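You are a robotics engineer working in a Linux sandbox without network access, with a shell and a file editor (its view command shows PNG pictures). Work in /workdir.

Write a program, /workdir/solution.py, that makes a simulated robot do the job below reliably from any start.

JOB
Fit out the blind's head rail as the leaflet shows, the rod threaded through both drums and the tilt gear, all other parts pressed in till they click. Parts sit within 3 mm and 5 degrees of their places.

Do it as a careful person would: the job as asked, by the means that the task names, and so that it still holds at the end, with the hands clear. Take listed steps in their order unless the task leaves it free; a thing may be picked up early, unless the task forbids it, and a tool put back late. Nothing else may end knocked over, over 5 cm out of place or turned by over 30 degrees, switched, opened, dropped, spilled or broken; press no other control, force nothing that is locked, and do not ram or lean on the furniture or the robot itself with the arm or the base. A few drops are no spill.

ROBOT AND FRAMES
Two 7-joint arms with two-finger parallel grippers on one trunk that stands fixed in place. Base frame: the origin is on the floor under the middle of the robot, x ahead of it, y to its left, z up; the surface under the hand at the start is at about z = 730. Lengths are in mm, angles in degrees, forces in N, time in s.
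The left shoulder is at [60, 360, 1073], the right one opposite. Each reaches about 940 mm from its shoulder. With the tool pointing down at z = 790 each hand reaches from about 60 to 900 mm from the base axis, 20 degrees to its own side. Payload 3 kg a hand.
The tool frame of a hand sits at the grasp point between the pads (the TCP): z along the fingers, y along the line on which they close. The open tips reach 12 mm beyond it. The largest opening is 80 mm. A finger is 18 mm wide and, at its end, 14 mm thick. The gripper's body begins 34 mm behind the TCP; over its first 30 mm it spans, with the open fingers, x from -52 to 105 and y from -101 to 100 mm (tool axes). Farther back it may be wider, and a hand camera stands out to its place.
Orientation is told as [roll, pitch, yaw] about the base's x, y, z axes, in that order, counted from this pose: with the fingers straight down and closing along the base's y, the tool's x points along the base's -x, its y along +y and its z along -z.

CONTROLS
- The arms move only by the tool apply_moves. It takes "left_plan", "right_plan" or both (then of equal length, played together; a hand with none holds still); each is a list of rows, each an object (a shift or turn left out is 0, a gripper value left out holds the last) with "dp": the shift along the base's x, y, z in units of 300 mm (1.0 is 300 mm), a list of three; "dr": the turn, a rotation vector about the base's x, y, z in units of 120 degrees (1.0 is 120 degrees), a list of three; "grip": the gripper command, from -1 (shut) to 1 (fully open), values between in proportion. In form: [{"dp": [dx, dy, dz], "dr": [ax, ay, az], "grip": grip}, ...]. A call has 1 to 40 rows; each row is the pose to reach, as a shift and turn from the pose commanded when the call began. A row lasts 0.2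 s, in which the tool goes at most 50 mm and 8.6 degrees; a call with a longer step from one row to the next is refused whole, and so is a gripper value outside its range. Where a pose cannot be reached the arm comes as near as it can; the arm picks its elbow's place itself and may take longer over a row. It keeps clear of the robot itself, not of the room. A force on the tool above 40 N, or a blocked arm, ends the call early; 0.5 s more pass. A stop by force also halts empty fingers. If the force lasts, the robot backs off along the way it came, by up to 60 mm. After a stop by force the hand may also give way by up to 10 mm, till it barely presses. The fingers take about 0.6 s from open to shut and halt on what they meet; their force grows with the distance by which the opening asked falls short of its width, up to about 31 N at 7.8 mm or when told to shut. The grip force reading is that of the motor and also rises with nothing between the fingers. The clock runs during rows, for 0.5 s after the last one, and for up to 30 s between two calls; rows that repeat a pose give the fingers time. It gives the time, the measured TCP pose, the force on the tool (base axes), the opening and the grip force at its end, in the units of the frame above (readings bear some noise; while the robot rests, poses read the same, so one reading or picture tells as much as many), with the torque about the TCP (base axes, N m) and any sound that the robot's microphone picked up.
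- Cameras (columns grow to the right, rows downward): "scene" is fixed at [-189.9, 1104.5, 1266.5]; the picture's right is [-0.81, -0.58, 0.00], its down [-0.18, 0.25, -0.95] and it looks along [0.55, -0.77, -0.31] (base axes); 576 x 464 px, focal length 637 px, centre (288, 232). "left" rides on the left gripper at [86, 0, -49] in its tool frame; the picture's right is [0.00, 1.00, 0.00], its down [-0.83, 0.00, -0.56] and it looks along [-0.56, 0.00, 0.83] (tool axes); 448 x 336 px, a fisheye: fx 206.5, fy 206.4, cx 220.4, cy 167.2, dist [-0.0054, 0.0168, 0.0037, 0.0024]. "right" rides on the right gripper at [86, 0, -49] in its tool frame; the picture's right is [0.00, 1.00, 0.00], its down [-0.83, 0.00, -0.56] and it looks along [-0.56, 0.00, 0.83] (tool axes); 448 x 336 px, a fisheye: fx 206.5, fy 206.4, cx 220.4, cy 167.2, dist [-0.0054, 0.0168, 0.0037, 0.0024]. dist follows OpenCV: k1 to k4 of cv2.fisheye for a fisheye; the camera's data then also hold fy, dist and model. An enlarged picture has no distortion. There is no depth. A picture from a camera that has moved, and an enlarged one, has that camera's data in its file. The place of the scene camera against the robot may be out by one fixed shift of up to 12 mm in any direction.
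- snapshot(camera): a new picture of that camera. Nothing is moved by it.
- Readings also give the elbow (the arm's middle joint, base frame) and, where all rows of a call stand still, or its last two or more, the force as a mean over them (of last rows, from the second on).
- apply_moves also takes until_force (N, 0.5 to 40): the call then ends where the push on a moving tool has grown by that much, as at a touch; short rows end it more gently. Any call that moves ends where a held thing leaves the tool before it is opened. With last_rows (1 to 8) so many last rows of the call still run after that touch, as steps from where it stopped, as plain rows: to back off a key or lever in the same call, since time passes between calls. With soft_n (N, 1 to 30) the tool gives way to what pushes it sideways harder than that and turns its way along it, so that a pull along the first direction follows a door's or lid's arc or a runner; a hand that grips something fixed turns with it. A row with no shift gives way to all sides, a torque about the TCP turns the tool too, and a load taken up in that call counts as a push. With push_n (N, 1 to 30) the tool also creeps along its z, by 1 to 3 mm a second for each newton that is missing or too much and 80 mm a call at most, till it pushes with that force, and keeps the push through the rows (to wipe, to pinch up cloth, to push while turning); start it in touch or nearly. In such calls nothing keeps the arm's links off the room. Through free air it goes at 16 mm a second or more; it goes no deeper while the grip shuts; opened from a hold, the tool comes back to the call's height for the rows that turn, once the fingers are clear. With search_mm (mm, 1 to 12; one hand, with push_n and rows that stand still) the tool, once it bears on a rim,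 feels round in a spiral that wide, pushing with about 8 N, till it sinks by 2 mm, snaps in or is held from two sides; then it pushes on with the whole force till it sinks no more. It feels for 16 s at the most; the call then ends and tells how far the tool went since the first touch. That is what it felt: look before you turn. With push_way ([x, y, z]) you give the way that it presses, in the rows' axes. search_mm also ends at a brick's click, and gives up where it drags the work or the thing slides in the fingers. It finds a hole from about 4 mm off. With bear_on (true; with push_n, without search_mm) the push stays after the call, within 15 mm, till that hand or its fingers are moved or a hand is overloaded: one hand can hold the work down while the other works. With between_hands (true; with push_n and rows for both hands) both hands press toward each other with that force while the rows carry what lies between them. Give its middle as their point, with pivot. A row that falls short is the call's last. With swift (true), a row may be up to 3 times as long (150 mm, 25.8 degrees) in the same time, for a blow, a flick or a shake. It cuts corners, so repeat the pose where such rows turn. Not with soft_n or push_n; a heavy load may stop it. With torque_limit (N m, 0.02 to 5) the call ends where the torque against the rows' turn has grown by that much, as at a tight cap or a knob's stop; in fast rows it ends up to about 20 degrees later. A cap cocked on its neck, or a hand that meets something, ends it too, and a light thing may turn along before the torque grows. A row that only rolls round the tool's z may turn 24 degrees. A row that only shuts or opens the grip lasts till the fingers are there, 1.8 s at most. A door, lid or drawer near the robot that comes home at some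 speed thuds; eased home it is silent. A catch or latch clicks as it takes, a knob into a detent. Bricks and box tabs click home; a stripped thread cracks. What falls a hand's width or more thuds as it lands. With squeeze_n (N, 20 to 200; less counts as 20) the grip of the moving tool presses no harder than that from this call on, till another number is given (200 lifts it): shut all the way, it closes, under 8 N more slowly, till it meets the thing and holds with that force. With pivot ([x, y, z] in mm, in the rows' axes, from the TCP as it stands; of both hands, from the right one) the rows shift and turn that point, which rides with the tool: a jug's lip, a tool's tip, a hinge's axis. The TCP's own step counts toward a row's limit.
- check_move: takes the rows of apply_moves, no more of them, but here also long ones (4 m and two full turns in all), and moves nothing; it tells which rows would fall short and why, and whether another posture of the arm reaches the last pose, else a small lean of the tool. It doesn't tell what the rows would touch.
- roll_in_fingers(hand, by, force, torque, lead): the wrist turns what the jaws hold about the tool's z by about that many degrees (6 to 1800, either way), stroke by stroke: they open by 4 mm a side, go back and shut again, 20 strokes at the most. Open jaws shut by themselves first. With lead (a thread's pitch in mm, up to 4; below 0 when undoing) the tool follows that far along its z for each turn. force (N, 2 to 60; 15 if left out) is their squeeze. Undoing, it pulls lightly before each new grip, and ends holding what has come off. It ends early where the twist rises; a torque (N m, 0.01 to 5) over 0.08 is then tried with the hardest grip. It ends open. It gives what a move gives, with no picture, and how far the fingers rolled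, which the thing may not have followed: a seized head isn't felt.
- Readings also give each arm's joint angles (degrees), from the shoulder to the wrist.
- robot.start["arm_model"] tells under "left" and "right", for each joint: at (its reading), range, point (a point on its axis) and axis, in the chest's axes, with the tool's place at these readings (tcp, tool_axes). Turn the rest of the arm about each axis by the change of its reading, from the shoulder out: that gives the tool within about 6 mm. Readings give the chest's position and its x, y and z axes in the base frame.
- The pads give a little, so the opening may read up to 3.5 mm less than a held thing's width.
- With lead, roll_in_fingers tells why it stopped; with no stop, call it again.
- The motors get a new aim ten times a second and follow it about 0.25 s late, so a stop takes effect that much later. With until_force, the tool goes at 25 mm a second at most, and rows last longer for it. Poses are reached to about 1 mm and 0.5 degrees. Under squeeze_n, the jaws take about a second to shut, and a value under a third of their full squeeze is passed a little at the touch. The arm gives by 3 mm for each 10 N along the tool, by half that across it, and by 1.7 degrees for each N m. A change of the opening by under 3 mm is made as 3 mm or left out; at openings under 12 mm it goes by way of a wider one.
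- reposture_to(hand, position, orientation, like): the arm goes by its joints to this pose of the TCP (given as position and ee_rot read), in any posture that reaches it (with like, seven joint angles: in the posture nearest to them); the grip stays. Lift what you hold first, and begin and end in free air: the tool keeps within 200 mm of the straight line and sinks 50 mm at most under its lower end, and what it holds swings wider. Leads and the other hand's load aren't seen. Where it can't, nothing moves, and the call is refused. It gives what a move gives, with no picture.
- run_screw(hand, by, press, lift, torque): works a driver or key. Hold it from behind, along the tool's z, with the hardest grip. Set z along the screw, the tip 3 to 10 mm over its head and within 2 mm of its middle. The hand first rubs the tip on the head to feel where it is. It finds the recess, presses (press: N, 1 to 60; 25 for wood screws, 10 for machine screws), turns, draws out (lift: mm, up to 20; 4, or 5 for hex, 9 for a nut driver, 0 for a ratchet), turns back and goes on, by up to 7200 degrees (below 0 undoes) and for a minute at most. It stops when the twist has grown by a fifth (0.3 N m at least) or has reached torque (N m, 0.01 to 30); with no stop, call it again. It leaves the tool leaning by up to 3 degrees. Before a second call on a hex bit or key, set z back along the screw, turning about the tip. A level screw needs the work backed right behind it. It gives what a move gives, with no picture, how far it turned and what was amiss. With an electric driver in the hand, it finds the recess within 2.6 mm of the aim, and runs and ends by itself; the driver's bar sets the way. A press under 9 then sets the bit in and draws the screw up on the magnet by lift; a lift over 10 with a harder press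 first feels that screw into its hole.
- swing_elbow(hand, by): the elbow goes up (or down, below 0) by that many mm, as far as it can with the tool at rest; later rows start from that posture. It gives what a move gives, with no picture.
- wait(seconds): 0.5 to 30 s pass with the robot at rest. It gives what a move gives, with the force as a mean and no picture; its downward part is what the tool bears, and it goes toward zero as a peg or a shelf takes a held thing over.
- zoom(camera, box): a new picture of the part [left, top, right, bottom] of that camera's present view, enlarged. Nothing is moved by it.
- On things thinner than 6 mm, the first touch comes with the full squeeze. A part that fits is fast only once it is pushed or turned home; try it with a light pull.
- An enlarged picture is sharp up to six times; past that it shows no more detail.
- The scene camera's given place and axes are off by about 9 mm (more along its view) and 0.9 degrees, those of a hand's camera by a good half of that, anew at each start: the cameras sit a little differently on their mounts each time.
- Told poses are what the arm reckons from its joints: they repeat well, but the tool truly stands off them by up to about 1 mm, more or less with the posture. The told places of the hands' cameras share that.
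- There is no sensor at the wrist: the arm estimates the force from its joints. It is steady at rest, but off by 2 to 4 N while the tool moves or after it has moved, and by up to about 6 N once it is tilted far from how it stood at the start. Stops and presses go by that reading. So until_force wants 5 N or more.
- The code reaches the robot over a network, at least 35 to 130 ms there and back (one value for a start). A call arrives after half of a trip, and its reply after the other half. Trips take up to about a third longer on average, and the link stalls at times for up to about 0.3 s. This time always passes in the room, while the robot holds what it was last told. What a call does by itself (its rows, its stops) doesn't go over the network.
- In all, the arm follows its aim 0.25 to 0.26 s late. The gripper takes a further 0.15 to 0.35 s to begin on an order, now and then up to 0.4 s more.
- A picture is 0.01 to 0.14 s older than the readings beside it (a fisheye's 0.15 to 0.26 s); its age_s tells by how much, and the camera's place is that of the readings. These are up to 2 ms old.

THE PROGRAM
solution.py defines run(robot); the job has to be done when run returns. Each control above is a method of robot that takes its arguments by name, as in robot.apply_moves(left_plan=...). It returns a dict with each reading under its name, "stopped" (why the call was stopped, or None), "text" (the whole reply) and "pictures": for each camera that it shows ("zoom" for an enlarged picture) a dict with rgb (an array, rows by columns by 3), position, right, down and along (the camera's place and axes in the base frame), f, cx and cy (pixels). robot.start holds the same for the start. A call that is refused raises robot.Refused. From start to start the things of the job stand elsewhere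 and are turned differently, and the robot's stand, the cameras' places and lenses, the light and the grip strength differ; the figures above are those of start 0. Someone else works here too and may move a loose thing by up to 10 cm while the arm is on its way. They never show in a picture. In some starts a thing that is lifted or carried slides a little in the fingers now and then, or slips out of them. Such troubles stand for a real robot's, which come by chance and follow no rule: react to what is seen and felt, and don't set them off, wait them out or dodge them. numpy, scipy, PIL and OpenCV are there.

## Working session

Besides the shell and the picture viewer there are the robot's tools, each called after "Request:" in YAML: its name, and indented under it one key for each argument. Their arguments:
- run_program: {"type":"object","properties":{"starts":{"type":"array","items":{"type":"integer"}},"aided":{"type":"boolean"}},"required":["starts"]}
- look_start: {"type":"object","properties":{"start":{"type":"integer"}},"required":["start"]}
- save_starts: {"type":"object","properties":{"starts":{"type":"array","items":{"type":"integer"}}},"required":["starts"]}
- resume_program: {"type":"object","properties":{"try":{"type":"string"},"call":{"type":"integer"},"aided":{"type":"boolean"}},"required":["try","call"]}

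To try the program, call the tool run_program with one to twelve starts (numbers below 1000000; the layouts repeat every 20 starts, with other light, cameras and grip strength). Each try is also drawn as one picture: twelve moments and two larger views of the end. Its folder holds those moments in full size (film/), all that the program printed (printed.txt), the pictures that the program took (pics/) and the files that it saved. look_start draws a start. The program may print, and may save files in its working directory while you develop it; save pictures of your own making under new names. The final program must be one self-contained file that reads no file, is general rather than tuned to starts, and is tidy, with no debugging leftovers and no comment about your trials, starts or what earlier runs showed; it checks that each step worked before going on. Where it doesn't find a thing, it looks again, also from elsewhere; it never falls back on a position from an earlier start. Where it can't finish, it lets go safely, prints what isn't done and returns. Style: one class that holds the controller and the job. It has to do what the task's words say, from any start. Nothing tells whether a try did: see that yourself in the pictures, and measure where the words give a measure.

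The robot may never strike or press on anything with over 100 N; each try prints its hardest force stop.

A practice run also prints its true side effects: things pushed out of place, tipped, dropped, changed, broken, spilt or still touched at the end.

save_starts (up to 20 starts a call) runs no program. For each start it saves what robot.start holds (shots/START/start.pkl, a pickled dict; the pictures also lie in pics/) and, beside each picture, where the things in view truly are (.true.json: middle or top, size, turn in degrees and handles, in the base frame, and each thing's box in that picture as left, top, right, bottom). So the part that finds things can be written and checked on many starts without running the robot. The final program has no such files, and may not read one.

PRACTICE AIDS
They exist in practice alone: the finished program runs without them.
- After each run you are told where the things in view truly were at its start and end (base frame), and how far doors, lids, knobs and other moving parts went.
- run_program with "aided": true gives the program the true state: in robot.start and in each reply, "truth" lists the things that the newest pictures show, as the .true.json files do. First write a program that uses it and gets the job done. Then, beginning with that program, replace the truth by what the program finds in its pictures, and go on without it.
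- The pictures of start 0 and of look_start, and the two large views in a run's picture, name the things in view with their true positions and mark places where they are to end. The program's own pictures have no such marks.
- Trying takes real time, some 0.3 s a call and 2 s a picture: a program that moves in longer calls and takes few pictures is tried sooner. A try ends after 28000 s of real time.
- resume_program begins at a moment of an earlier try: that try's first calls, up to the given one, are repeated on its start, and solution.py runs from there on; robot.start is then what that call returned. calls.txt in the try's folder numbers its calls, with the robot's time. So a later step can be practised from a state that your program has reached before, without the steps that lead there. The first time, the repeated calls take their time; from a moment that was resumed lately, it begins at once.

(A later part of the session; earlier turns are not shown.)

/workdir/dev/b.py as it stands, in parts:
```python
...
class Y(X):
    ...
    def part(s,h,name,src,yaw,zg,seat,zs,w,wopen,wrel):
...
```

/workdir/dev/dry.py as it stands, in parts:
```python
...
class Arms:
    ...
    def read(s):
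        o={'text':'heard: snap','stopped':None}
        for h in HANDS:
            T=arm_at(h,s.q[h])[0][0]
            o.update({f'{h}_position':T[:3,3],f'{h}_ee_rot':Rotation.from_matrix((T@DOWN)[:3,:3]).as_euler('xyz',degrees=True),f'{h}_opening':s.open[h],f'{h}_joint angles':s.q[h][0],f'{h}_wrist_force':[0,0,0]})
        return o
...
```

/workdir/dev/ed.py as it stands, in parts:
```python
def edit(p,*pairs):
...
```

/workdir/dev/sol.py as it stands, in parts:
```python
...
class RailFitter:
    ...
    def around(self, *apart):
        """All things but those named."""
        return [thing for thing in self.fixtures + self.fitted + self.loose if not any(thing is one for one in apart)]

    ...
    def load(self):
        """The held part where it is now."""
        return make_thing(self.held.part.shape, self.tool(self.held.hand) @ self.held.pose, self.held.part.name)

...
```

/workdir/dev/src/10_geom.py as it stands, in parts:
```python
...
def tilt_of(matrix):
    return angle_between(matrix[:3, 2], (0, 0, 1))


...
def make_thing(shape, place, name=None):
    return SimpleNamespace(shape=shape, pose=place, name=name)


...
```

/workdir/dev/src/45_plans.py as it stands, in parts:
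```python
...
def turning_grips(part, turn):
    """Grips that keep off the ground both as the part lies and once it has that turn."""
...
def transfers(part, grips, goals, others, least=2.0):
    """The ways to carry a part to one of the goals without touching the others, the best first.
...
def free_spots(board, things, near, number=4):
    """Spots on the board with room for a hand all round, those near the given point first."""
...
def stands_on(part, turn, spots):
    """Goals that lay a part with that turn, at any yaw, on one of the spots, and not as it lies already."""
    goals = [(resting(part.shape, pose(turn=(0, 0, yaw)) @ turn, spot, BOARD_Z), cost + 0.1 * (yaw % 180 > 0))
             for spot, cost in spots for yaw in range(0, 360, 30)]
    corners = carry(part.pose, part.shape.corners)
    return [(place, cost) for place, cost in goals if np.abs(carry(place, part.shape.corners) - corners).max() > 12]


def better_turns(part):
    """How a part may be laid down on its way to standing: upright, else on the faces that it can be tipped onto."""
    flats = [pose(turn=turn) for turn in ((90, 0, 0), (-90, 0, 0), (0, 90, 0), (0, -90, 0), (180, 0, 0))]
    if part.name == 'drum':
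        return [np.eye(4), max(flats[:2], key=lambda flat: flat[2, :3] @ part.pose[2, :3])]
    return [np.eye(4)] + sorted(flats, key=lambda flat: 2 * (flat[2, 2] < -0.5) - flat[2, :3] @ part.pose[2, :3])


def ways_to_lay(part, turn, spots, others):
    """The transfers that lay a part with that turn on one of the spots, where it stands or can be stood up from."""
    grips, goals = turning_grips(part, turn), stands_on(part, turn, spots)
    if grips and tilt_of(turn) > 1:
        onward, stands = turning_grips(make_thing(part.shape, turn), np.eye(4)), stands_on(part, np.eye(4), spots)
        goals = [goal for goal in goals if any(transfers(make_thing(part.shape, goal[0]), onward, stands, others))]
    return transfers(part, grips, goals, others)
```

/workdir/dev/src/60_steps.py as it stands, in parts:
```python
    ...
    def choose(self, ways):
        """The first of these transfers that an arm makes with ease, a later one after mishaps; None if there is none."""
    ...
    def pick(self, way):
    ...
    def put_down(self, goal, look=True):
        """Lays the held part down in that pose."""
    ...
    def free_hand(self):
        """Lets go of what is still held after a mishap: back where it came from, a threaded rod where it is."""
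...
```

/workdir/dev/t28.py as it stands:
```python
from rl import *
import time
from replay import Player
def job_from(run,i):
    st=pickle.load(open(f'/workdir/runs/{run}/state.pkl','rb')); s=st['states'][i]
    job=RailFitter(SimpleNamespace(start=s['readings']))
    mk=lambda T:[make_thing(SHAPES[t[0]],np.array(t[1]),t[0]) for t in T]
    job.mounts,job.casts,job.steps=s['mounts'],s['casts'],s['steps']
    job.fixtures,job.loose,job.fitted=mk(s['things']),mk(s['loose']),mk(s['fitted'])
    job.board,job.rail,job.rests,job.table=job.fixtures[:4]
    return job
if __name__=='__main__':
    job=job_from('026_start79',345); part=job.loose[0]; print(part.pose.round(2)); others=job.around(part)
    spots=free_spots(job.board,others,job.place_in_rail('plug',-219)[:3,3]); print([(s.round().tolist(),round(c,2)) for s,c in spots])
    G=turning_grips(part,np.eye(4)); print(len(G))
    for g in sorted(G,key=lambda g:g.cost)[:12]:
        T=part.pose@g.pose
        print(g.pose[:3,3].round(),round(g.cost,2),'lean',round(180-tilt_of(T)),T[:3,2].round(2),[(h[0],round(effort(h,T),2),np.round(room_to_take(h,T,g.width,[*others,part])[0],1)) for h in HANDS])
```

```bash
cd /workdir; cat dev/src/60_steps.py
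```

```text
    def register(self, view, point):
        """Moves a view's camera so that the rail and the parts in it show where they belong; gives that move."""
        centre = shifted(self.rail.pose, point - self.rail.pose[:3, 3])
        move = camera_correction(view, centre, [self.rail, *self.fitted], self.loose + ([self.load()] if self.held else []))
        view.eye = move @ view.eye
        view.blinds = [make_thing(thing.shape, move @ thing.pose) for thing in view.blinds]
        return move

    # ---- taking and letting go

    def load(self):
        """The held part where it is now."""
        return make_thing(self.held.part.shape, self.tool(self.held.hand) @ self.held.pose, self.held.part.name)

    def choose(self, ways):
        """The first of these transfers that an arm makes with ease, a later one after mishaps; None if there is none."""
        rated = []
        for way in itertools.islice(ways, 30):
            rated.insert(0, (min(most_leeway(way.hand, path_of(way), self.obstacles()), EASY), way))
            if sum(ease == EASY for ease, _ in rated) >= max(self.mishaps, 1):
                break
        ease, way = max(rated, key=lambda pair: pair[0], default=(0, None))
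        return way if ease > 0.1 else None

    def confirm(self, hand, part):
        """Looks from close by whether the part still lies where it was found, and corrects its pose."""
        view, others = self.zoom(hand, middle_of(part), 60), self.around(part)
        places = [part.pose] + search(part.shape, [part.pose], shift_grid(14, 1), [view], others, part.name, cell=1.0)
        place, score = best_fit(part.shape, places, [view], (1.5,) * 3 + (2,) * 3, others)
        if score < max(0.64 - 0.08 * self.mishaps, 0.45):
            self.forget(part)
            raise RuntimeError('it is no longer where it was found')
        part.pose = settle(part.name, place, [view], others)

    def close_on(self, hand, part, grip):
        """Shuts the fingers; tells whether they then hold the part."""
        self.set_opening(hand, 0)
        if max(grip.width - 6, 3) < self.opening(hand) < grip.width + 2.5:
            self.forget(part)
            self.held = SimpleNamespace(hand=hand, part=part, pose=inverse(grip.pose), width=grip.width)
        return self.held is not None

    def grasp(self, hand, part, grip, opening):
        """Lowers a hand that waits over the part and closes it on it."""
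        take = part.pose @ grip.pose
        self.follow({hand: [take @ pose((0, 0, -APPROACH)), take]}, until_force=GUARD)
        if length(self.tool(hand)[:3, 3] - take[:3, 3]) > 2.5 or not self.close_on(hand, part, grip):
            self.forget(part)
            self.withdraw(hand, opening)
            raise RuntimeError('the fingers did not get hold of it')

    def pick(self, way):
        hand, part = way.hand, way.part
        over, *onward = path_of(way)
        self.travel(hand, over, onward, opening=way.opening)
        self.confirm(hand, part)
        if room_for(hand, part.pose @ way.grip.pose, way.opening, self.around()) < 0.5:
            raise RuntimeError('there is no room to take it')
        self.grasp(hand, part, way.grip, way.opening)
        self.move(hand, raised(self.tool(hand), self.held))

    def carry_over(self, goal):
        """Takes the held part to straight over the goal."""
        put = goal @ inverse(self.held.pose)
        self.travel(self.held.hand, raised(put, self.held), [put])

    def withdraw(self, hand, opening):
        """Opens a hand and draws it back along its fingers."""
        self.set_opening(hand, opening)
        self.held = None
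        back = self.tool(hand) @ pose((0, 0, -APPROACH))
        self.move(hand, back, raised(back), step=25)

    def look_in_hand(self, against=None):
        """Measures how the part sits in the fingers; against a point of the rail, if one is given."""
        hand, name, shape = self.held.hand, self.held.part.name, self.held.part.shape
        view = self.zoom(hand, middle_of(self.load()), 55 if against is None else 75)
        place = self.load().pose if against is None else self.register(view, against) @ self.load().pose
        closing = np.arange(3) == np.abs(self.held.pose[1, :3]).argmax()
        firm = (*np.where(closing, 0.6, 1.0), *np.where(closing, 0.5, 0.2))
        slack = (*np.where(closing, 0.6, 4.0), *np.where(closing, 5.0, 0.3))
        fit, score = best_fit(shape, [place], [view], firm, reaches=(4, 3, 2, 1))
        places = [place]
        if score < SURE:
            turned = [place @ pose(shape.middle, closing * angle) @ pose(-shape.middle) for angle in range(-40, 41, 4)]
            turned = [shifted(one, depth * view.eye[:3, 2]) for one in turned for depth in (-8, 0, 8)]
            shifts = np.outer(np.arange(-18, 18.5), np.cross(view.eye[:3, 2], view.tool[:3, 1]))
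            places += search(shape, turned, shifts, [view], view.blinds, name, cell=1.0)
        slid, better = best_fit(shape, places, [view], slack, reaches=(4, 3, 2, 1))
        if better > score + 0.05:
            fit, score = slid, better
        if score < 0.45:
            raise RuntimeError('it does not show between the fingers')
        self.held.pose = inverse(self.tool(hand)) @ (rolled_upright(shape, fit) if name in ROUND and closing[1] else fit)

    def put_down(self, goal, look=True):
        """Lays the held part down in that pose."""
        hand, part = self.held.hand, self.held.part
        self.carry_over(goal)
        if look:
            self.look_in_hand()
        put = goal @ inverse(self.held.pose)
        self.move(hand, raised(put, self.held))
        self.follow({hand: [shifted(put, (0, 0, 4))]}, until_force=GUARD)
        if not self.readings['stopped']:
            self.follow({hand: [shifted(put, (0, 0, -1.5))]}, step=2, until_force=GUARD)
        part.pose = goal
        self.loose.append(part)
        self.withdraw(hand, self.held.width + RELEASE + 3)

    def rearrange(self, part, near):
        """Moves a part to a free spot, standing if that can be done in one go; tells whether it could."""
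        others = self.around(part)
        spots = free_spots(self.board, others, near)
        for turn in better_turns(part):
            way = self.choose(ways_to_lay(part, turn, spots, others))
            if way:
                self.pick(way)
                self.put_down(way.goal)
                return True
        return False

    def free_hand(self):
        """Lets go of what is still held after a mishap: back where it came from, a threaded rod where it is."""
        hand, load = self.held.hand, self.load()
        self.set_opening(hand, 0)
        if load.name == 'rod' and self.is_threaded(load):
            self.loose.append(load)
            self.withdraw(hand, 15)
        elif self.opening(hand) > 3:
            if load.name == 'rod' and length(self.tip_of(load)[::2]) < 35:
                self.draw_rod_back(DRUM_MOUTHS[0] - 20)
            self.put_down(self.held.part.pose, look=False)
        else:
            self.lost = load
            self.withdraw(hand, 0)

    # ---- fitting parts

    def place_in_rail(self, kind, y):
        lift = {'drum': ROD_HEIGHT - SHAPES['drum'].middle[2], 'rod': ROD_HEIGHT}.get(kind, 0)
        return self.rail.pose @ pose((0, y, FLOOR + lift))

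    def along_rail(self, thing):
        return carry(inverse(self.rail.pose), middle_of(thing))[1]

    def press(self, hand, force=PRESS):
        """Presses straight down, slowly, till the hand bears that force."""
        borne = max(self.readings[f'{hand}_wrist_force'][2], 0)
        self.follow({hand: [shifted(self.tool(hand), (0, 0, -18))]}, step=1.0, until_force=max(force - borne, GUARD))

    def seat(self, goal):
        """Presses the held part into its place and lets go; once inside it isn't pulled back, which would lift the rail."""
        hand, part, width, clicks = self.held.hand, self.held.part, self.held.width, self.clicks
        for _ in range(3):
            self.carry_over(goal)
            self.look_in_hand(against=goal[:3, 3])
            put = goal @ inverse(self.held.pose)
            if room_for(hand, put, width + RELEASE, self.around()) < -1:
                raise RuntimeError('it has slid too far in the fingers')
            if self.rehearsed(hand, [put])[1] < 0:
                raise RuntimeError('the arm does not reach its place')
            self.trim(hand, shifted(put, (0, 0, OVER_RAIL_Z - goal[2, 3])))
            self.follow({hand: [shifted(put, (0, 0, 4))]}, until_force=GUARD)
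            if self.opening(hand) < width - 6:
                raise RuntimeError('it has slipped out of the fingers')
            if self.load().pose[2, 3] < IN_RAIL_Z:
                break
        else:
            raise RuntimeError('it does not go into the rail')
        self.press(hand)
        self.held = None
        self.placed = SimpleNamespace(part=make_thing(part.shape, goal, part.name), clicks=clicks)
        self.withdraw(hand, width + RELEASE)

    def misfit(self, hand, part):
        """How far a part is seen from its place in the rail: 1 is the most that may pass."""
        view = self.zoom(hand, middle_of(part), 75)
        self.register(view, middle_of(part))
        others = self.around(part)
        places = [shifted(part.pose, (0, 0, rise)) for rise in (0, 4, 8)]
        place, score = best_fit(part.shape, places, [view], (0.5, 0.5, 3, 2, 2 * (part.name not in ROUND), 1), others, (3, 2, 1, 1))
        if score < 0.45 or colour_share(part.name, place, [view], others) < 0.1:
            return np.inf
        return max(length(carry(place, part.shape.middle) - middle_of(part)) / 2.5,
                   length(turn_of(inverse(part.pose) @ place)) / 4)

    def push_home(self, hand, part, force=PRESS):
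        """Presses on a part in the rail with the shut fingertips."""
        top = FLOOR if part.name == 'cradle' else part.shape.high[2]
        tools = [part.pose @ pose((0, 0, top + 3), (0, lean, 0)) @ pose((0, 0, 12), (0, 0, yaw)) @ DOWN
                 for yaw in (0, 90, 180, 270) for lean in (0, -10, 10)]
        tool = min(tools, key=lambda one: effort(hand, one) + abs(one[0, 2]) - 2 * min(room_for(hand, one, 0, self.around()), 2))
        self.travel(hand, raised(tool), [tool], opening=0)
        self.follow({hand: [tool]}, until_force=GUARD)
        self.press(hand, force)
        self.withdraw(hand, 0)

    def look_over(self, part):
        """Puts the nearer hand's camera over a part in the rail; gives that hand."""
        hand = 'left' if self.along_rail(part) > 50 else 'right'
        self.look_at(hand, carry(self.rail.pose, (0, 110 * SIDE[hand], 20)), 230, heading(self.rail.pose[:, 0]), 70)
        return hand

    def is_home(self, part, may_press):
        """Looks at a fitted part, pressing it home if it stands proud and that is allowed; tells whether it is in place."""
        hand = self.look_over(part)
        misfit = self.misfit(hand, part)
        if 1 < misfit < np.inf and may_press:
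            self.push_home(hand, part)
            misfit = self.misfit(hand, part)
        return misfit <= 1

    def loose_part(self, kind):
        """The loose part of that kind that lies farthest to the left, where the rail is filled first."""
        if kind in self.missing():
            self.survey(kind)
        parts = [thing for thing in self.loose if thing.name == kind]
        if not parts:
            raise RuntimeError('it is not in sight')
        return max(parts, key=lambda part: part.pose[1, 3])

    def way_into_rail(self, kind, y):
        """The transfer that takes a part to its place, first standing it up or clearing the way to it if need be."""
        goal = self.place_in_rail(kind, y)
        goals = [(goal, 0), (goal @ pose(turn=(0, 0, 180)), 0)]
        for _ in range(5):
            part = self.loose_part(kind)
            way = self.choose(transfers(part, seating_grips(kind), goals, self.around(part)))
            if way:
                return way
            nearest = sorted(self.loose, key=lambda thing: length(middle_of(thing) - middle_of(part)))[:3]
            if not any(self.rearrange(thing, goal[:3, 3]) for thing in nearest if thing.name != 'rod'):
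                raise RuntimeError('it lies where no hand can take it')
        raise RuntimeError('it could not be stood up')

    def make_fast(self, hand):
        """Checks the part that was just let go in the rail, and presses it on if it hasn't clicked."""
        part, clicks = self.placed.part, self.placed.clicks
        misfit = self.misfit(hand, part)
        for force in (PRESS + 1, PRESS + 4):
            if self.clicks == clicks and (misfit > 1 or part.name != 'drum'):
                self.push_home(hand, part, force)
                misfit = self.misfit(hand, part)
        self.placed = None
        if self.clicks == clicks and misfit > 1:
            self.lost = part
            raise RuntimeError('it is not home')
        if self.clicks == clicks and part.name != 'drum':
            print(f'{NAMES[part.name]}: it sits in its place, but no click was heard')
        self.fitted.append(part)

    def fit(self, kind, y):
        if self.placed:
            self.make_fast(self.look_over(self.placed.part))
            return
        way = self.way_into_rail(kind, y)
        self.pick(way)
        self.seat(way.goal)
        self.make_fast(way.hand)

    # ---- threading the rod

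    def tip_of(self, rod):
        """The rod's leading end: off the line of the drums in x and z, and along the rail in y."""
        return carry(inverse(self.place_in_rail('rod', 0)) @ rod.pose, (0, ROD_HALF, 0))

    def is_threaded(self, rod):
        """Whether the rod runs into the first drum."""
        x, y, z = carry(inverse(rod.pose) @ self.place_in_rail('rod', DRUM_MOUTHS[0]), (0, 0, 0))
        return np.hypot(x, z) < 6 and abs(y) < ROD_HALF - 2

    def measure_rod(self, rod, y):
        """Corrects the loose rod's pose from the side and from over that y of it, where the right hand then waits."""
        others, spot = self.around(rod), carry(rod.pose, (0, y, 0))
        self.look_at('right', carry(rod.pose, (0, -70, 0)), 200, heading(rod.pose[:, 0]), 58)
        side, rear = self.zoom('right', spot, 110), self.zoom('right', carry(rod.pose, (0, -ROD_HALF, 0)), 70)
        take = rod.pose @ rod_grip(y).pose
        self.travel('right', raised(take @ pose((0, 0, -APPROACH))), [take], opening=30)
        views = [side, rear, self.zoom('right', carry(rod.pose, (0, y - 40, 0)), 110)]
        moves = box(range(-12, 13, 3), (0,), range(-21, 40, 3))
        turns = [pose(turn=(pitch, 0, yaw)) for pitch in np.arange(-9, 10, 1.5) for yaw in (-3, -1.5, 0, 1.5, 3)]
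        place = rod_on_colour([rod.pose @ pose(move) @ turn for move in moves for turn in turns], views)
        place = refine(rod.shape, place, views, (4, 0, 4, 2, 0, 2), others, (5, 3, 2, 1), slack=0.4)
        if agreement(rod.shape, place, views, others) < 0.45:
            self.forget(rod)
            raise RuntimeError('it is no longer where it was found')
        rod.pose = place @ pose((0, rod_end(rear, place, -1), 0))

    def take_rod(self):
        """Grips the rod with the right hand: a little behind its middle, or farther back once it is in both drums."""
        rod = self.loose_part('rod')
        if rod.pose[:3, 1] @ self.rail.pose[:3, 1] < 0:
            rod.pose = rod.pose @ pose(turn=(0, 0, 180))
        y = LAST_GRIP_Y if self.is_threaded(rod) and self.tip_of(rod)[1] > DRUM_MOUTHS[1] + 15 else FIRST_GRIP_Y
        self.measure_rod(rod, y)
        options = [(rod.pose @ pose(turn=(0, roll, 0)), rod_grip(y, ROD_GRIP_HEIGHT + lift), opening)
                   for lift in (0, 1.5, 3) for roll in (0, 15, 30, -15, -30) for opening in (24, 15)]
        rooms = [min(room_for('right', place @ grip.pose, opening, self.around(rod)), 1.5) for place, grip, opening in options]
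        if max(rooms) < 0:
            raise RuntimeError('there is no room to take it')
        rod.pose, grip, opening = options[int(np.argmax(rooms))]
        self.move('right', raised(rod.pose @ grip.pose @ pose((0, 0, -APPROACH))), opening=opening)
        self.grasp('right', rod, grip, opening)

    def rod_tool(self, tip, rise=0.0):
        """The right hand's pose that holds the rod on the line of the drums, its leading end at that y of the rail."""
        return shifted(self.place_in_rail('rod', tip - ROD_HALF), (0, 0, rise)) @ inverse(self.held.pose)

    def carry_rod(self, tip, rise=0.0, swing=(0, 0, 0), force=GUARD):
        """Moves the held rod gently, swung a little about the fingers if asked; tells whether it got there."""
        arrived = self.follow({'right': [self.rod_tool(tip, rise) @ pose(turn=swing)]}, step=3 if force > GUARD else 5, until_force=force)
        if self.opening('right') < 3:
            raise RuntimeError('it has slipped out of the fingers')
        return arrived

    def feed_rod(self, mouth, swing, force):
        """Feeds the rod's end into a funnel; tells whether it went in without catching."""
        if not self.carry_rod(mouth - 10, swing=swing):
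            return False
        self.trim('right', self.rod_tool(mouth - 10) @ pose(turn=swing))
        return self.carry_rod(mouth + 27, swing=swing, force=force)

    def draw_rod_back(self, tip):
        """Pulls the rod straight back along the rail till its leading end is at that y."""
        way = min(tip - self.tip_of(self.load())[1], 0) * self.rail.pose[:3, 1]
        self.follow({'right': [shifted(self.tool('right'), way)]}, step=5, until_force=FEED)

    def watch_rod(self, tip):
        """Puts the left camera where it sees that y of the rail from the side, well away from the right arm."""
        place = self.place_in_rail('rod', tip)
        beyond, before = (viewing(carry(place, (x, 150, 205)), 0, heading(place[:, 0]), dip) for x, dip in ((150, 95), (-150, 80)))
        self.glide('left', beyond if most_leeway('left', [beyond], self.obstacles()) > EASY else before, opening=0)

    def sight_rod(self):
        """Measures the held rod against the rail, from behind and from the side; gives its end's distance from the line."""
        rod, tool = self.load(), self.tool('right')
        points = {'right': carry(tool, (-25, 0, 20)), 'left': carry(rod.pose, (0, ROD_HALF - 30, 0))}
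        views = [self.zoom(hand, point, 85) for hand, point in points.items()]
        moves = [self.register(view, point) for view, point in zip(views, points.values())]
        between_pads = inverse(rod_grip(*inverse(self.held.pose)[1:3, 3]).pose)
        places = [moves[0] @ tool @ pose(turn=(0, pivot, 0)) @ between_pads for pivot in np.arange(-15, 15.1, 0.25)]
        place = rod_on_colour(places, views[1:])
        place = place @ pose((0, rod_end(views[1], place, 1), 0))
        place = refine(rod.shape, place, views[1:], (0, 2, 1, 1, 0, 0), self.around(), (3, 2, 1))
        place = refine(rod.shape, place, views, (0.2, 2, 1, 1, 0, 0.1), self.around(), (1.5, 1, 1), slack=0.2)
        if agreement(rod.shape, place, views[1:], self.around()) < 0.3:
            raise RuntimeError('it does not show where it is held')
        _, y, height = (inverse(place) @ tool)[:3, 3]
        pitch = np.degrees(max(OVER_LOCK - height, 0) / (ROD_HALF - y))
        self.held.pose = inverse(tool) @ place @ pose((0, ROD_HALF, 0), (pitch, 0, 0)) @ pose((0, -ROD_HALF, 0))
        return length(self.tip_of(self.load())[::2])

    def enter_drum(self, mouth):
        """Aims the rod's end at a drum by sight and feeds it in, aiming anew each time that it catches or upsets the drum."""
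        drum = min((part for part in self.fitted if part.name == 'drum'), key=lambda part: abs(self.along_rail(part) - mouth))
        self.watch_rod(mouth - 20)
        for swing in SWINGS[:6]:
            for _ in range(3):
                self.carry_rod(mouth - 20)
                off = self.sight_rod()
                if off > 12 and mouth > DRUM_MOUTHS[0]:
                    raise RuntimeError('it has gone past the first drum instead of through it')
                if off < 1.5:
                    break
            if self.feed_rod(mouth, swing, GUARD) and self.misfit('left', drum) < 1.2:
                return
            self.draw_rod_back(mouth - 20)
        raise RuntimeError('its end does not go into the drum')

    def regrip_rod(self):
        """Slides the fingers back along the threaded rod and grips it there."""
        rod, grip = self.load(), rod_grip(LAST_GRIP_Y)
        rod.pose = self.place_in_rail('rod', self.tip_of(rod)[1] - ROD_HALF)
        self.set_opening('right', 15)
        self.held = None
        self.loose.append(rod)
        if not self.follow({'right': [rod.pose @ grip.pose]}, until_force=GUARD) or not self.close_on('right', rod, grip):
            self.withdraw('right', 15)
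            raise RuntimeError('the fingers did not get hold of it again')

    def threaded_tip(self, expected):
        """Where along the rail the threaded rod's leading end is, by where the right camera sees its rear end."""
        place = self.place_in_rail('rod', expected - ROD_HALF)
        rear = carry(place, (0, 15 - ROD_HALF, 0))
        view = self.zoom('right', rear, 70)
        self.register(view, rear)
        return expected + rod_end(view, place, -1)

    def push_rod_home(self):
        """Pushes the rod on through the gear to its place and lets go of it."""
        if self.tip_of(self.load())[1] < GEAR_MOUTH + 20:
            if not any(self.feed_rod(GEAR_MOUTH, swing, FEED + more) for more, swing in enumerate(SWINGS)):
                raise RuntimeError('its end does not go into the gear')
        self.carry_rod(ROD_STOP - 4, force=FEED)
        for _ in range(4):
            expected = self.tip_of(self.load())[1]
            tip = self.threaded_tip(expected)
            self.held.pose = self.held.pose @ pose((0, tip - expected, 0))
            if abs(tip - ROD_STOP) < 1:
                break
            self.carry_rod(ROD_STOP, force=FEED)
        self.withdraw('right', 15)

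    def check_drums(self):
        """Makes sure that both drums still lie in their cradles; one that doesn't has to be fitted anew."""
        for drum in [part for part in self.fitted if part.name == 'drum']:
            if not self.is_home(drum, may_press=True):
                self.fitted = [part for part in self.fitted if part is not drum]
                self.lost = drum
                self.steps.insert(0, ('drum', round(self.along_rail(drum))))
                raise RuntimeError('a drum has come out of its cradle')

    def thread_rod(self):
        """Feeds the rod in from the lock's end, through both drums and the gear, in two strokes."""
        if self.mishaps and not self.is_threaded(self.loose_part('rod')):
            self.check_drums()
        self.take_rod()
        if not self.is_threaded(self.load()):
            strokes = [self.rod_tool(DRUM_MOUTHS[0] - 20), self.rod_tool(DRUM_MOUTHS[1] + 30)]
            self.glide('right', shifted(strokes[0], (0, 0, 45)), strokes)
            self.watch_rod(DRUM_MOUTHS[0] - 20)
            self.sight_rod()
            self.carry_rod(DRUM_MOUTHS[0] - 20, rise=30)
            self.enter_drum(DRUM_MOUTHS[0])
        if self.tip_of(self.load())[1] < DRUM_MOUTHS[1] + 15:
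            self.enter_drum(DRUM_MOUTHS[1])
            self.park('left')
            self.regrip_rod()
        self.push_rod_home()
        self.look_at('right', self.place_in_rail('rod', -ROD_HALF)[:3, 3], 190, heading(self.rail.pose[:, 0]), 68)
        off = self.threaded_tip(ROD_HALF) - ROD_HALF
        rod = make_thing(SHAPES['rod'], self.place_in_rail('rod', off), 'rod')
        if abs(off) > 2.2:
            self.loose.append(rod)
            raise RuntimeError('it is not home')
        self.fitted.append(rod)

    # ---- the job

    def do_step(self, kind, y):
        """Does one step of the leaflet. After mishaps it first frees the hand, and finds the part anew."""
        if self.held:
            self.free_hand()
        if kind == 'rod':
            self.thread_rod()
            return
        if self.mishaps > 1:
            self.loose = [part for part in self.loose if part.name != kind]
        self.fit(kind, y)

    def do_steps(self):
        """Takes the steps in their order, starting one over after a mishap."""
        failures = Counter()
        while self.steps:
            kind, y = step = self.steps[0]
            self.mishaps = failures[step]
            if self.mishaps > 6:
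                raise RuntimeError(f'the {NAMES[kind]} could not be fitted')
            try:
                self.do_step(kind, y)
                self.steps.remove(step)
            except RuntimeError as trouble:
                print(f'{NAMES[kind]}: {trouble}')
                failures[step] += 1

    def inspect(self):
        """Looks over the fitted rail from left to right; gives the kinds of the parts that are out of place."""
        parts = sorted(self.fitted, key=self.along_rail, reverse=True)
        return [part.name for part in parts if not self.is_home(part, may_press=part.name in ('gear', 'brace', 'plug'))]

    def clear_hands(self):
        """Lets go of anything still held, on the board if nothing better works, and parks both hands."""
        if self.held:
            with contextlib.suppress(RuntimeError, self.robot.Refused):
                self.free_hand()
        with contextlib.suppress(RuntimeError, self.robot.Refused):
            if self.held:
                hand = self.held.hand
                self.follow({hand: [shifted(self.tool(hand), (0, 0, -150))]}, until_force=GUARD)
                self.withdraw(hand, self.held.width + RELEASE)
            for hand in HANDS if self.board else ():
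                self.park(hand)

    def work(self):
        faults = []
        try:
            self.prepare()
            self.do_steps()
            faults = self.inspect()
        except (RuntimeError, self.robot.Refused) as trouble:
            print(f'Stopped: {trouble}')
        self.clear_hands()
        undone = [NAMES[kind] for kind in faults + [kind for kind, _ in self.steps]]
        print('Not done: ' + ', '.join(undone) if undone else 'The head rail is fitted out.')


def run(robot):
    RailFitter(robot).work()
```

```bash
cd /workdir; cat dev/src/50_job.py
```

```text
# ---------------------------------------------------------------- the controller and the job

class RailFitter:
    """Finds the parts and fits them into the rail in the leaflet's order."""

    def __init__(self, robot):
        self.robot = robot
        self.readings = robot.start
        self.clicks = 0
        self.mounts = {hand: np.eye(4) for hand in HANDS}
        self.casts = {hand: np.zeros(2) for hand in HANDS}
        self.lenses = {}
        self.board = self.rail = self.rests = self.table = None
        self.fixtures, self.loose, self.fitted = [], [], []
        self.held = self.placed = self.lost = None
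        self.steps = list(STEPS)
        self.mishaps = 0

    # ---- moving

    def tool(self, hand):
        turn = Rotation.from_euler('xyz', self.readings[f'{hand}_ee_rot'], degrees=True).as_rotvec(degrees=True)
        return pose(self.readings[f'{hand}_position'], turn) @ DOWN

    def opening(self, hand):
        return self.readings[f'{hand}_opening']

    def holds(self, hand):
        """What that hand holds, if anything."""
        return self.held if self.held and self.held.hand == hand else None

    def obstacles(self):
        """The tall things that a whole arm has to keep off."""
        return [thing for thing in self.fixtures if thing.name in ('leaflet', 'table')]

    def play(self, plans, **options):
        """Plays rows on one or both arms; tells whether they ran to their end."""
        count = max(len(rows) for rows in plans.values())
        plans = {f'{hand}_plan': rows + rows[-1:] * (count - len(rows)) for hand, rows in plans.items()}
        self.readings = self.robot.apply_moves(**plans, **options)
        heard = [line for line in self.readings['text'].splitlines() if line.startswith('heard')]
        self.clicks += any('snap' in line or 'click' in line for line in heard)
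        return not self.readings['stopped'] and 'out of reach' not in self.readings['text']

    def follow(self, ways, step=45.0, opening=None, **options):
        """Moves each hand through its poses, straight from one to the next; tells whether all arrived."""
        pending = {}
        for hand, targets in ways.items():
            pending[hand] = []
            for first, last in zip([self.tool(hand), *targets], targets):
                pending[hand] += poses_between(hand, first, last, step) + [last]
        grip = {} if opening is None else {'grip': min(opening / 40 - 1, 1.0)}
        while pending:
            plans = {hand: [{**row_to(self.tool(hand), place), **grip} for place in places[:40]] for hand, places in pending.items()}
            if not self.play(plans, **options):
                return False
            pending = {hand: places[40:] for hand, places in pending.items() if places[40:]}
        return True

    def move(self, hand, *targets, **options):
        """A move through free air, which has to succeed."""
        if self.follow({hand: list(targets)}, **options):
            return
        if self.readings['stopped'] or length(self.tool(hand)[:3, 3] - targets[-1][:3, 3]) > 2:
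            raise RuntimeError(f'the {hand} hand was stopped: {self.readings["stopped"] or "out of reach"}')

    def trim(self, hand, target):
        """Takes out what a move has left of its error."""
        for _ in range(3):
            error = inverse(self.tool(hand)) @ target
            if length(error[:3, 3]) < 0.35 and length(turn_of(error)) < 0.2:
                return
            self.move(hand, target)

    def set_opening(self, hand, opening):
        for _ in range(2):
            self.play({hand: [{'grip': min(opening / 40 - 1, 1.0)}] * 2})
            if opening == 0 or abs(self.opening(hand) - opening) < 2:
                return

    def route(self, hand, last):
        """Poses that lead a hand over all things to the last pose, round the leaflet if need be."""
        first = self.tool(hand)
        ends = [raised(end, self.holds(hand)) for end in (first, last)]
        tall = [thing for thing in self.fixtures if thing.name == 'leaflet']
        for retreat in (0, 60, 130):
            corners = [shifted(end, (-retreat, 0, retreat / 2)) for end in ends]
            straight = poses_between(hand, *corners, 90, 32)
            way = [raised(place, self.holds(hand)) for place in straight]
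            if all(room_for(hand, place, 80, tall) > 10 for place in way[:-1]):
                break
        lift = max(high[2, 3] - low[2, 3] for high, low in zip(way, straight))
        way = [ends[0], *(shifted(corner, (0, 0, lift)) for corner in corners), ends[1], last]
        return [place for before, place in zip([first, *way], way) if not np.allclose(before, place, atol=1e-3)] or [last]

    def attempt(self, control, **arguments):
        """Uses a control that the robot may refuse; tells whether it ran to its end."""
        try:
            self.readings = control(**arguments)
        except self.robot.Refused:
            return False
        return not self.readings['stopped']

    def reposture(self, hand, tool, joints):
        """Goes to a pose by the joints, in the posture nearest to these; tells whether it could."""
        turn = Rotation.from_matrix((tool @ DOWN)[:3, :3]).as_euler('xyz', degrees=True)
        return self.attempt(self.robot.reposture_to, hand=hand, position=tool[:3, 3].tolist(), orientation=turn.tolist(),
                            like=joints.tolist())

    def rehearsed(self, hand, corners):
        """The arm's posture after its tool would have gone through these poses, and its least leeway on the way."""
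        joints, least = rehearse(hand, np.array([self.readings[f'{hand}_joint angles']]), [self.tool(hand), *corners], self.obstacles())
        return joints, least[0]

    def ready_for(self, hand, corners):
        """Lifts a hand and swings its arm round it, if that eases the way through these poses."""
        high = shifted(raised(self.tool(hand), self.holds(hand)), (0, 0, 20))
        postures = best_swing(hand, self.rehearsed(hand, [high])[0], [high, *corners], self.obstacles())
        if postures:
            self.follow({hand: [high]})
        if not all(self.reposture(hand, high, posture) for posture in postures):
            _, points, _ = arm_at(hand, np.array([self.readings[f'{hand}_joint angles'], postures[-1]]))
            self.attempt(self.robot.swing_elbow, hand=hand, by=float(points[1, 3, 2] - points[0, 3, 2]))

    def glide(self, hand, target, onward=(), **options):
        """Moves a hand over all things to the target, where it takes on a posture that suits the poses to come."""
        self.ready_for(hand, self.route(hand, target))
        if self.rehearsed(hand, self.route(hand, target))[1] < -0.3 and not self.holds(hand):
            self.follow({hand: [shifted(raised(self.tool(hand)), (0, 0, 50))]})
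            self.reposture(hand, pose((450, 250 * SIDE[hand], 1030)) @ DOWN, PLAIN_JOINTS)
            self.ready_for(hand, self.route(hand, target))
        self.move(hand, *self.route(hand, target), **options)
        if onward:
            self.ready_for(hand, [target, *onward])
            if length(self.tool(hand)[:3, 3] - target[:3, 3]) > 5:
                self.move(hand, target)

    def park(self, hand):
        """Puts an idle hand out of the other's way, short of the wall."""
        wall = carry(self.board.pose, (0, WALL_Y, 0))[1]
        place = pose((580, max(510 * SIDE[hand], wall + 150), 1040)) @ DOWN
        if length(self.tool(hand)[:3, 3] - place[:3, 3]) > 20 and not self.holds(hand):
            self.glide(hand, place)

    def travel(self, hand, target, onward=(), **options):
        self.park(HANDS[1 - HANDS.index(hand)])
        self.glide(hand, target, onward, **options)

    def look_at(self, hand, point, distance, bearing, dip):
        """Puts a hand's camera where it sees the point along that bearing, down by dip."""
        tool = eased(hand, viewing(point, distance, bearing, dip))
        if not np.allclose(self.tool(hand), tool, atol=1.5) or length(turn_of(inverse(tool) @ self.tool(hand))) > 2:
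            self.travel(hand, tool, opening=80)

    # ---- looking

    def view_of(self, hand, picture):
        """A picture with its camera's true pose, and the hand's own fingers as what may hide things."""
        eye, tool = pose(picture['position']), self.tool(hand)
        eye[:3, :3] = Rotation.from_matrix(np.transpose([picture[axis] for axis in ('right', 'down', 'along')])).as_matrix()
        rgb = np.asarray(picture['rgb'], np.uint8)
        return SimpleNamespace(
            rgb=rgb, tensor=edge_tensor(rgb), cast=self.casts[hand], colours={}, tool=tool,
            eye=tool @ self.mounts[hand] @ inverse(tool) @ eye, lens=picture.get('dist'),
            centre=np.array([picture['cx'], picture['cy']]) - 0.5, focal=(picture['f'], picture.get('fy', picture['f'])),
            blinds=[thing for each in HANDS for thing in gripper(self.tool(each), self.opening(each))])

    def snapshot(self, hand):
        self.lenses[hand] = self.view_of(hand, self.robot.snapshot(camera=hand)['pictures'][hand])
        return self.lenses[hand]

    def aimed(self, hand):
        """A hand's last wide view, moved to where its camera is now."""
        wide = self.lenses[hand]
        return SimpleNamespace(**{**vars(wide), 'eye': self.tool(hand) @ inverse(wide.tool) @ wide.eye})

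    def sees(self, hand, point):
        return in_frame(self.aimed(hand), project(self.aimed(hand), [point])[0], 8)

    def zoom(self, hand, point, radius):
        """An enlarged view of what lies within the radius round the point."""
        wide = self.aimed(hand)
        size = np.array(wide.rgb.shape[1::-1])
        half = np.clip(wide.focal[0] * np.arctan(radius / length(point - wide.eye[:3, 3])), 38, 160)
        pixel = np.clip(project(wide, [point])[0], half, size - half)
        frame = [int(value) for value in (*(pixel - half), *(pixel + half))]
        return self.view_of(hand, self.robot.zoom(camera=hand, box=frame)['pictures']['zoom'])

    def around(self, *apart):
        """All things but those named."""
        return [thing for thing in self.fixtures + self.fitted + self.loose if not any(thing is one for one in apart)]

    # ---- getting to know the cameras and the work place

    def overview(self, middle, dip=76):
        """Wide views of both hands from high over the board."""
        tools = {hand: eased(hand, viewing(carry(middle, (10, aside, 385)), 0, heading(middle[:, 0]), dip))
                 for hand, aside in (('left', 270), ('right', -130))}
        for hand in sorted(HANDS, key=lambda hand: SIDE[hand] * (self.tool(hand) - tools[hand])[1, 3]):
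            self.glide(hand, tools[hand], opening=80)
        return [self.snapshot(hand) for hand in HANDS]

    def find_board(self):
        """Finds the board, and the cameras' places on their mounts from their own finger pads."""
        views = []
        for middle in ((420, -50), (540, -110), (420, 70)):
            for hand, view in zip(HANDS, self.overview(pose((*middle, BOARD_Z)), 80)):
                self.casts[hand] = cast_of(view)
                self.mounts[hand] = self.pads_error(view) @ self.mounts[hand]
                views.append(self.snapshot(hand))
            place = board_from(views)
            if place is not None:
                break
        else:
            raise RuntimeError('the work board is not in sight')
        place = refine(SHAPES['board'], place, views, (8, 8, 0, 0, 0, 1), reaches=(14, 10, 6, 4))
        self.board = make_thing(SHAPES['board'], place, 'board')
        self.rail = make_thing(SHAPES['rail'], place @ pose(RAIL_ON_BOARD), 'rail')
        self.rests = make_thing(SHAPES['rests'], place, 'rests')
        self.table = make_thing(SHAPES['table'], place, 'table')
        self.fixtures = [self.board, self.rail, self.rests, self.table]

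    @staticmethod
    def pads_error(view):
        """The camera's shift that explains where it sees the open finger pads."""
        view = SimpleNamespace(**{**vars(view), 'blinds': []})
        ray = -CAMERA_AT / length(CAMERA_AT)
        shifts = shift_grid(18, 0.7) @ [np.cross(ray, (0, 1, 0)), (0, 1, 0), ray] @ view.tool[:3, :3].T
        places = [view.tool @ pose(depth * ray) for depth in range(-17, 18, 2)]
        places = search(SHAPES['pads'], places, shifts, [view], kind='gear', cell=0.7, keep=5)
        place, score = best_fit(SHAPES['pads'], places, [view], (5, 5, 5, 0, 0, 0), reaches=(2, 1.5, 1))
        return pose(-(inverse(view.tool) @ place)[:3, 3]) if score > 0.4 else np.eye(4)

    def calibrate(self, hand):
        """Measures a camera's mount from its finger pads and from four views of the rail; gives the rail's pose."""
        rail, shape = self.rail.pose, self.rail.shape
        aim = np.array([0, 120.0 * SIDE[hand], 8])
        bearing = heading(carry(rail, aim) - shoulder(hand))
        views = []
        for turn, dip in ((0, 90), (70 * SIDE[hand], 60), (0, 60), (-90 * SIDE[hand], 60)):
            self.look_at(hand, carry(rail, aim), 215, bearing + turn, dip)
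            views.append(self.zoom(hand, carry(self.tool(hand), (-25, 0, 80)), 125))

        def seen(index):
            tool, own = views[index].tool, slice(10 + 6 * index, 16 + 6 * index)
            return lambda n: (tool @ inverse(mount_error(n[own]) @ mount_error(n)) @ inverse(tool)
                              @ rail @ pose(n[6:9], (0, 0, n[9])))

        spread = np.array([0.8] * 3 + [0.4] * 3 + [8, 8, 0.5, 1] + ([0.4] * 3 + [0.1] * 3) * len(views))
        marks, slopes, offsets = aim + box((0,), (-60, 60), (0,)), [], []
        for index, view in enumerate(views):
            places = search(shape, [rail @ pose((0, y, 0)) for y in range(-16, 17, 2)],
                            np.outer(np.arange(-14, 15), rail[:3, 0]), [view], view.blinds, cell=1.0, keep=6)
            place, score = best_fit(shape, places, [view], (3, 3, 1, 0.2, 0.2, 1), reaches=(2.5, 1.5, 1))
            if score > 0.5:
                before = project(view, carry(rail, marks))
                offsets += list((project(view, carry(place, marks)) - before).ravel())
                slopes += list(np.transpose([(project(view, carry(seen(index)(step), marks)) - before).ravel() * 100
                                             for step in np.eye(len(spread)) / 100]))
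        if len(offsets) < 8:
            raise RuntimeError('the rail does not show where its jig is')
        slopes = np.array(slopes)
        start = np.linalg.solve(slopes.T @ slopes + np.diag(0.4 / spread ** 2), slopes.T @ offsets)
        sightings = [(shape, view, seen(index), view.blinds) for index, view in enumerate(views)]
        sightings += [(SHAPES['pads'], view, lambda n, tool=view.tool: tool @ inverse(mount_error(n)), []) for view in views]
        numbers = fit_edges(sightings, spread, (2.5, 2, 1.5, 1, 1), start)
        self.mounts[hand] = mount_error(numbers) @ self.mounts[hand]
        return rail @ pose(numbers[6:9], (0, 0, numbers[9]))

    def prepare(self):
        self.find_board()
        rails = [self.calibrate(hand) for hand in HANDS]
        ends = [carry(rail, (0, 120 * SIDE[hand], 0)) for hand, rail in zip(HANDS, rails)]
        self.rail.pose = pose((*np.mean(ends, axis=0)[:2], BOARD_Z), (0, 0, heading(ends[0] - ends[1]) - 90))
        self.board.pose = self.rests.pose = self.rail.pose @ inverse(pose(RAIL_ON_BOARD))

    def forget(self, part):
        self.loose = [thing for thing in self.loose if thing is not part]

    def missing(self):
        """The kinds of the parts that are still to be fitted and whose places aren't known."""
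        return Counter(kind for kind, _ in self.steps) - Counter(part.name for part in self.loose)

    def survey(self, needed):
        """Finds the leaflet and the loose parts, looking again from elsewhere while the needed kind is missing."""
        stations = [((0, 0, 0), 76, 3), ((-60, 90, -40), 70, 4), ((60, -110, -40), 90, 4)]
        first = self.mishaps // 2 % 3
        for shift, dip, groups in stations[first:] + stations[:first]:
            views = self.overview(self.board.pose @ pose(shift), dip)
            if not any(thing.name == 'leaflet' for thing in self.fixtures):
                place, clearness = leaflet_from(views, self.board)
                if clearness > 0.6:
                    self.fixtures.append(make_thing(SHAPES['leaflet'], place, 'leaflet'))
            self.loose = [part for part in self.loose if colour_share(part.name, part.pose, views, self.around(part)) > 0.2]
            close_ups = {}
            for kind in sorted(self.missing(), key=SEARCH_ORDER.index):
                self.loose += self.find_rod(views) if kind == 'rod' else self.find(kind, views, close_ups, groups)
            if not self.missing() or (groups > 3 and needed not in self.missing()):
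                break

    def find_rod(self, views):
        known = self.around(self.rail, self.board, self.table)
        place = rod_from(views, self.board, known)
        if place is None:
            return []
        return [make_thing(SHAPES['rod'], refine(SHAPES['rod'], place, views, (5, 0, 0, 0, 0, 2), known, (8, 5, 4)), 'rod')]

    def find(self, kind, views, close_ups, groups):
        """The missing parts of a kind, from close-ups of the likely spots in the wide views."""
        count, found = self.missing()[kind], []
        known = self.around(self.rests, self.board, self.table)
        spots = [(spot, groups) for spot in likely_spots(views, kind, self.board, known, count + 4)]
        if self.lost and self.lost.name == kind:
            x, y, _ = carry(inverse(self.rail.pose), middle_of(self.lost))
            in_rail = [(carry(self.rail.pose, (0, y + step, 10)), 4) for step in (0, 50, -50) if abs(x) < 70]
            spots = spots[:1] + in_rail + spots[1:]
        for spot, tried in spots:
            near = next((key for key in close_ups if length(spot - key) < 15), tuple(spot))
            if near not in close_ups:
                close_ups[near] = [self.zoom(hand, spot, 72) for hand in HANDS if self.sees(hand, spot)]
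            levels = [z for z, side in ((BOARD_Z, 1), (TABLE_Z, -1)) if side * beyond_edge(self.board, spot) < 40]
            place, score = identify(kind, spot, levels, close_ups[near], self.around(), tried)
            if score > (0.68 if groups < 4 else 0.6):
                found.append((score, make_thing(SHAPES[kind], settle(kind, place, close_ups[near], self.around()), kind)))
                found.sort(key=lambda pair: -pair[0])
                found = [pair for k, pair in enumerate(found)
                         if all(length(middle_of(pair[1]) - middle_of(other)) > 20 for _, other in found[:k])]
            if sum(score > SURE for score, _ in found) >= count:
                break
        return [part for _, part in found[:count]]
```

```bash
cd /workdir/dev; cat ed.py; cat > /tmp/e.py <<'EOF'
from ed import edit
edit('45_plans.py',(('def ways_to_lay(part','    return transfers(part, grips, goals, others)\n'),'''def ways_to_lay(part, turn, spots, others):
    """The transfers that lay a part with that turn on one of the spots, where it stands or can be stood up from."""
    onward, stands, useful = None, stands_on(part, np.eye(4), spots), {}
    for way in transfers(part, turning_grips(part, turn), stands_on(part, turn, spots), others):
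        if tilt_of(turn) > 1 and id(way.goal) not in useful:
            laid = make_thing(part.shape, way.goal)
            onward = turning_grips(laid, np.eye(4)) if onward is None else onward
            useful[id(way.goal)] = any(transfers(laid, onward, stands, others))
        if useful.get(id(way.goal), True):
            yield way
'''))
EOF
PYTHONPATH=. python3 /tmp/e.py; tail -20 src/45_plans.py; nproc
```

```text
def edit(p,*pairs):
    p='/workdir/dev/src/'+p; s=open(p).read()
    for a,b in pairs:
        if isinstance(a,tuple):
            i=s.index(a[0]); j=s.index(a[1],i) if a[1] else len(s); s=s[:i]+b+s[j:]
        else:
            assert s.count(a)==1,(p,a,s.count(a)); s=s.replace(a,b)
    open(p,'w').write(s)

def better_turns(part):
    """How a part may be laid down on its way to standing: upright, else on the faces that it can be tipped onto."""
    flats = [pose(turn=turn) for turn in ((90, 0, 0), (-90, 0, 0), (0, 90, 0), (0, -90, 0), (180, 0, 0))]
    if part.name == 'drum':
        return [np.eye(4), max(flats[:2], key=lambda flat: flat[2, :3] @ part.pose[2, :3])]
    return [np.eye(4)] + sorted(flats, key=lambda flat: 2 * (flat[2, 2] < -0.5) - flat[2, :3] @ part.pose[2, :3])


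def ways_to_lay(part, turn, spots, others):
    """The transfers that lay a part with that turn on one of the spots, where it stands or can be stood up from."""
    onward, stands, useful = None, stands_on(part, np.eye(4), spots), {}
    for way in transfers(part, turning_grips(part, turn), stands_on(part, turn, spots), others):
        if tilt_of(turn) > 1 and id(way.goal) not in useful:
            laid = make_thing(part.shape, way.goal)
            onward = turning_grips(laid, np.eye(4)) if onward is None else onward
            useful[id(way.goal)] = any(transfers(laid, onward, stands, others))
        if useful.get(id(way.goal), True):
            yield way
    return transfers(part, grips, goals, others)
2
```

```bash
cd /workdir/dev; python3 - <<'EOF'
from ed import edit
edit('45_plans.py',('''            yield way
    return transfers(part, grips, goals, others)
''','''            yield way
'''))
EOF
cd /workdir; python3 dev/build.py; cat dev/build.py; cd dev; python3 - <<'EOF'
import pickle
for run in ('026_start72','026_start79'):
    st=pickle.load(open(f'/workdir/runs/{run}/state.pkl','rb'))
    print(run,[(k,len(s['steps'])) for k,s in list(st['states'].items())[::25]] if isinstance(st['states'],dict) else len(st['states']))
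EOF
```

```text
import glob,sys
src=''.join(open(f).read() for f in sorted(glob.glob('/workdir/dev/src/*.py')))
open('/workdir/dev/sol.py','w').write(src.rstrip()+'\n')
if len(sys.argv)>1:
    extra=''.join(open(f).read() for f in sys.argv[1:] if f!='clean')
    open('/workdir/solution.py','w').write(src.rstrip()+'\n'+extra)
026_start72 [(24, 10)]
026_start79 [(24, 10)]
```

```bash
cd /workdir/dev; python3 - <<'EOF'
import pickle
for run in ('026_start72','026_start79'):
    st=pickle.load(open(f'/workdir/runs/{run}/state.pkl','rb'))
    print(run,[(k,len(s['steps'])) for k,s in list(st['states'].items())])
EOF
(OMP_NUM_THREADS=1 timeout 400 python3 t29.py 026_start72 24 1 40 > /tmp/a72.txt 2>&1 &) ; OMP_NUM_THREADS=1 timeout 400 python3 t29.py 026_start79 24 2 40 > /tmp/a79.txt 2>&1; sleep 5; cat /tmp/a72.txt; echo; cat /tmp/a79.txt
```

```text
026_start72 [(24, 10), (63, 9), (77, 8), (100, 7), (123, 6), (138, 5), (158, 4), (173, 3), (231, 2), (247, 1)]
026_start79 [(24, 10), (62, 9), (77, 8), (92, 7), (107, 6), (109, 6), (131, 5), (144, 4), (160, 3), (208, 2), (230, 1), (237, 1), (276, 1), (345, 1), (411, 1), (478, 1)]
cr1 pl2 br2 dr0 pl2 ge1 dr0 lo1 72 plug (90, 0, 0) [25. 68.] 9 ok ['plr90', 'plr90', 'plr90', 'plr90', 'plr90', 'could not b', 'plr90', 'plr90', 'plr90', 'plr90', 'plr90', 'could not b', 'plr90', 'plr90', 'plr0'] 72s
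pl1 dr0 dr0 lo2 dr0 dr0 cr1 cr1 pl1 
br1 br1 br1 pl2 cr1 ge2 cr1 cr1 cr2 br1 br1 cr1 dr0 cr2 dr0 br1 lo1 pl2 lo1 pl2 79 lock (0, -90, 0) [196. 279.] 286 ok ['lol90', 'lor90', 'lor0'] 9s
pl1 lo1 br2 br2 cr2 cr1 lo2 ge1 dr0 cr2 dr0 cr1 cr2 cr1 ge1 pl1 br2 dr1 dr0 
```

```bash
cd /workdir/dev; python3 - <<'EOF'
from ed import edit
import re
p='/workdir/dev/src/45_plans.py'; s=open(p).read(); s=s[:s.index('\n\ndef ways_to_lay')]; open(p,'w').write(s)
edit('60_steps.py',(('    def rearrange(self, part, near):','    def free_hand(self):'),'''    def ways_to_lay(self, part, turn, spots):
        """The transfers that lay a part with that turn on one of the spots, where it stands or can be stood up from."""
        others, onward, useful = self.around(part), None, {}
        for way in transfers(part, turning_grips(part, turn), stands_on(part, turn, spots), others):
            if tilt_of(turn) > 1 and id(way.goal) not in useful:
                laid = make_thing(part.shape, way.goal)
                onward = turning_grips(laid, np.eye(4)) if onward is None else onward
                useful[id(way.goal)] = self.choose(transfers(laid, onward, stands_on(laid, np.eye(4), spots), others))
            if useful.get(id(way.goal), True):
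                yield way

    def rearrange(self, part, near):
        """Moves a part to a free spot, standing if that can be done in one go; tells whether it could."""
        spots = free_spots(self.board, self.around(part), near)
        for turn in better_turns(part):
            way = self.choose(self.ways_to_lay(part, turn, spots))
            if way:
                self.pick(way)
                self.put_down(way.goal)
                return True
        return False

'''))
EOF
cd /workdir; python3 dev/build.py; tail -5 dev/src/45_plans.py; cd dev
(OMP_NUM_THREADS=1 timeout 500 python3 t29.py 026_start72 24 1 40 > /tmp/a72.txt 2>&1 &) ; OMP_NUM_THREADS=1 timeout 500 python3 t29.py 026_start79 24 3 60 > /tmp/a79.txt 2>&1; sleep 5; cat /tmp/a72.txt; echo; cat /tmp/a79.txt
```

```text
    """How a part may be laid down on its way to standing: upright, else on the faces that it can be tipped onto."""
    flats = [pose(turn=turn) for turn in ((90, 0, 0), (-90, 0, 0), (0, 90, 0), (0, -90, 0), (180, 0, 0))]
    if part.name == 'drum':
        return [np.eye(4), max(flats[:2], key=lambda flat: flat[2, :3] @ part.pose[2, :3])]
    return [np.eye(4)] + sorted(flats, key=lambda flat: 2 * (flat[2, 2] < -0.5) - flat[2, :3] @ part.pose[2, :3])
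cr1 pl2 br2 dr0 pl2 ge1 dr0 lo1 pl2 pl1 dr0 dr0 lo2 dr0 dr0 cr1 cr1 pl1 br1 cr1 cr2 ge2 dr0 pl1 br2 dr0 cr1 pl1 lo1 cr1 dr0 cr1 dr0 dr0 dr0 lo2 ge1 dr0 br1 cr1 
cr1 dr0 cr1 dr0 dr0 dr0 72 lock (180, 0, 0) [  24. -318.] 334 ok ['lor90', 'lor90', 'lol0'] 21s
ge1 dr0 br1 cr1 

br1 dr0 dr0 pl1 ge1 pl2 dr0 pl1 lo1 ge1 pl1 lo2 lo2 dr0 cr1 ge1 pl2 br1 br1 ge1 cr1 ge2 br2 cr1 cr1 lo2 cr1 dr0 pl1 dr0 pl2 cr1 ge1 dr0 cr2 cr1 cr2 dr0 cr1 dr0 cr2 ge1 pl2 pl1 dr0 cr1 lo1 cr1 br1 lo1 lo2 cr1 br1 cr2 ge2 br1 br1 ge1 cr2 dr0 
```

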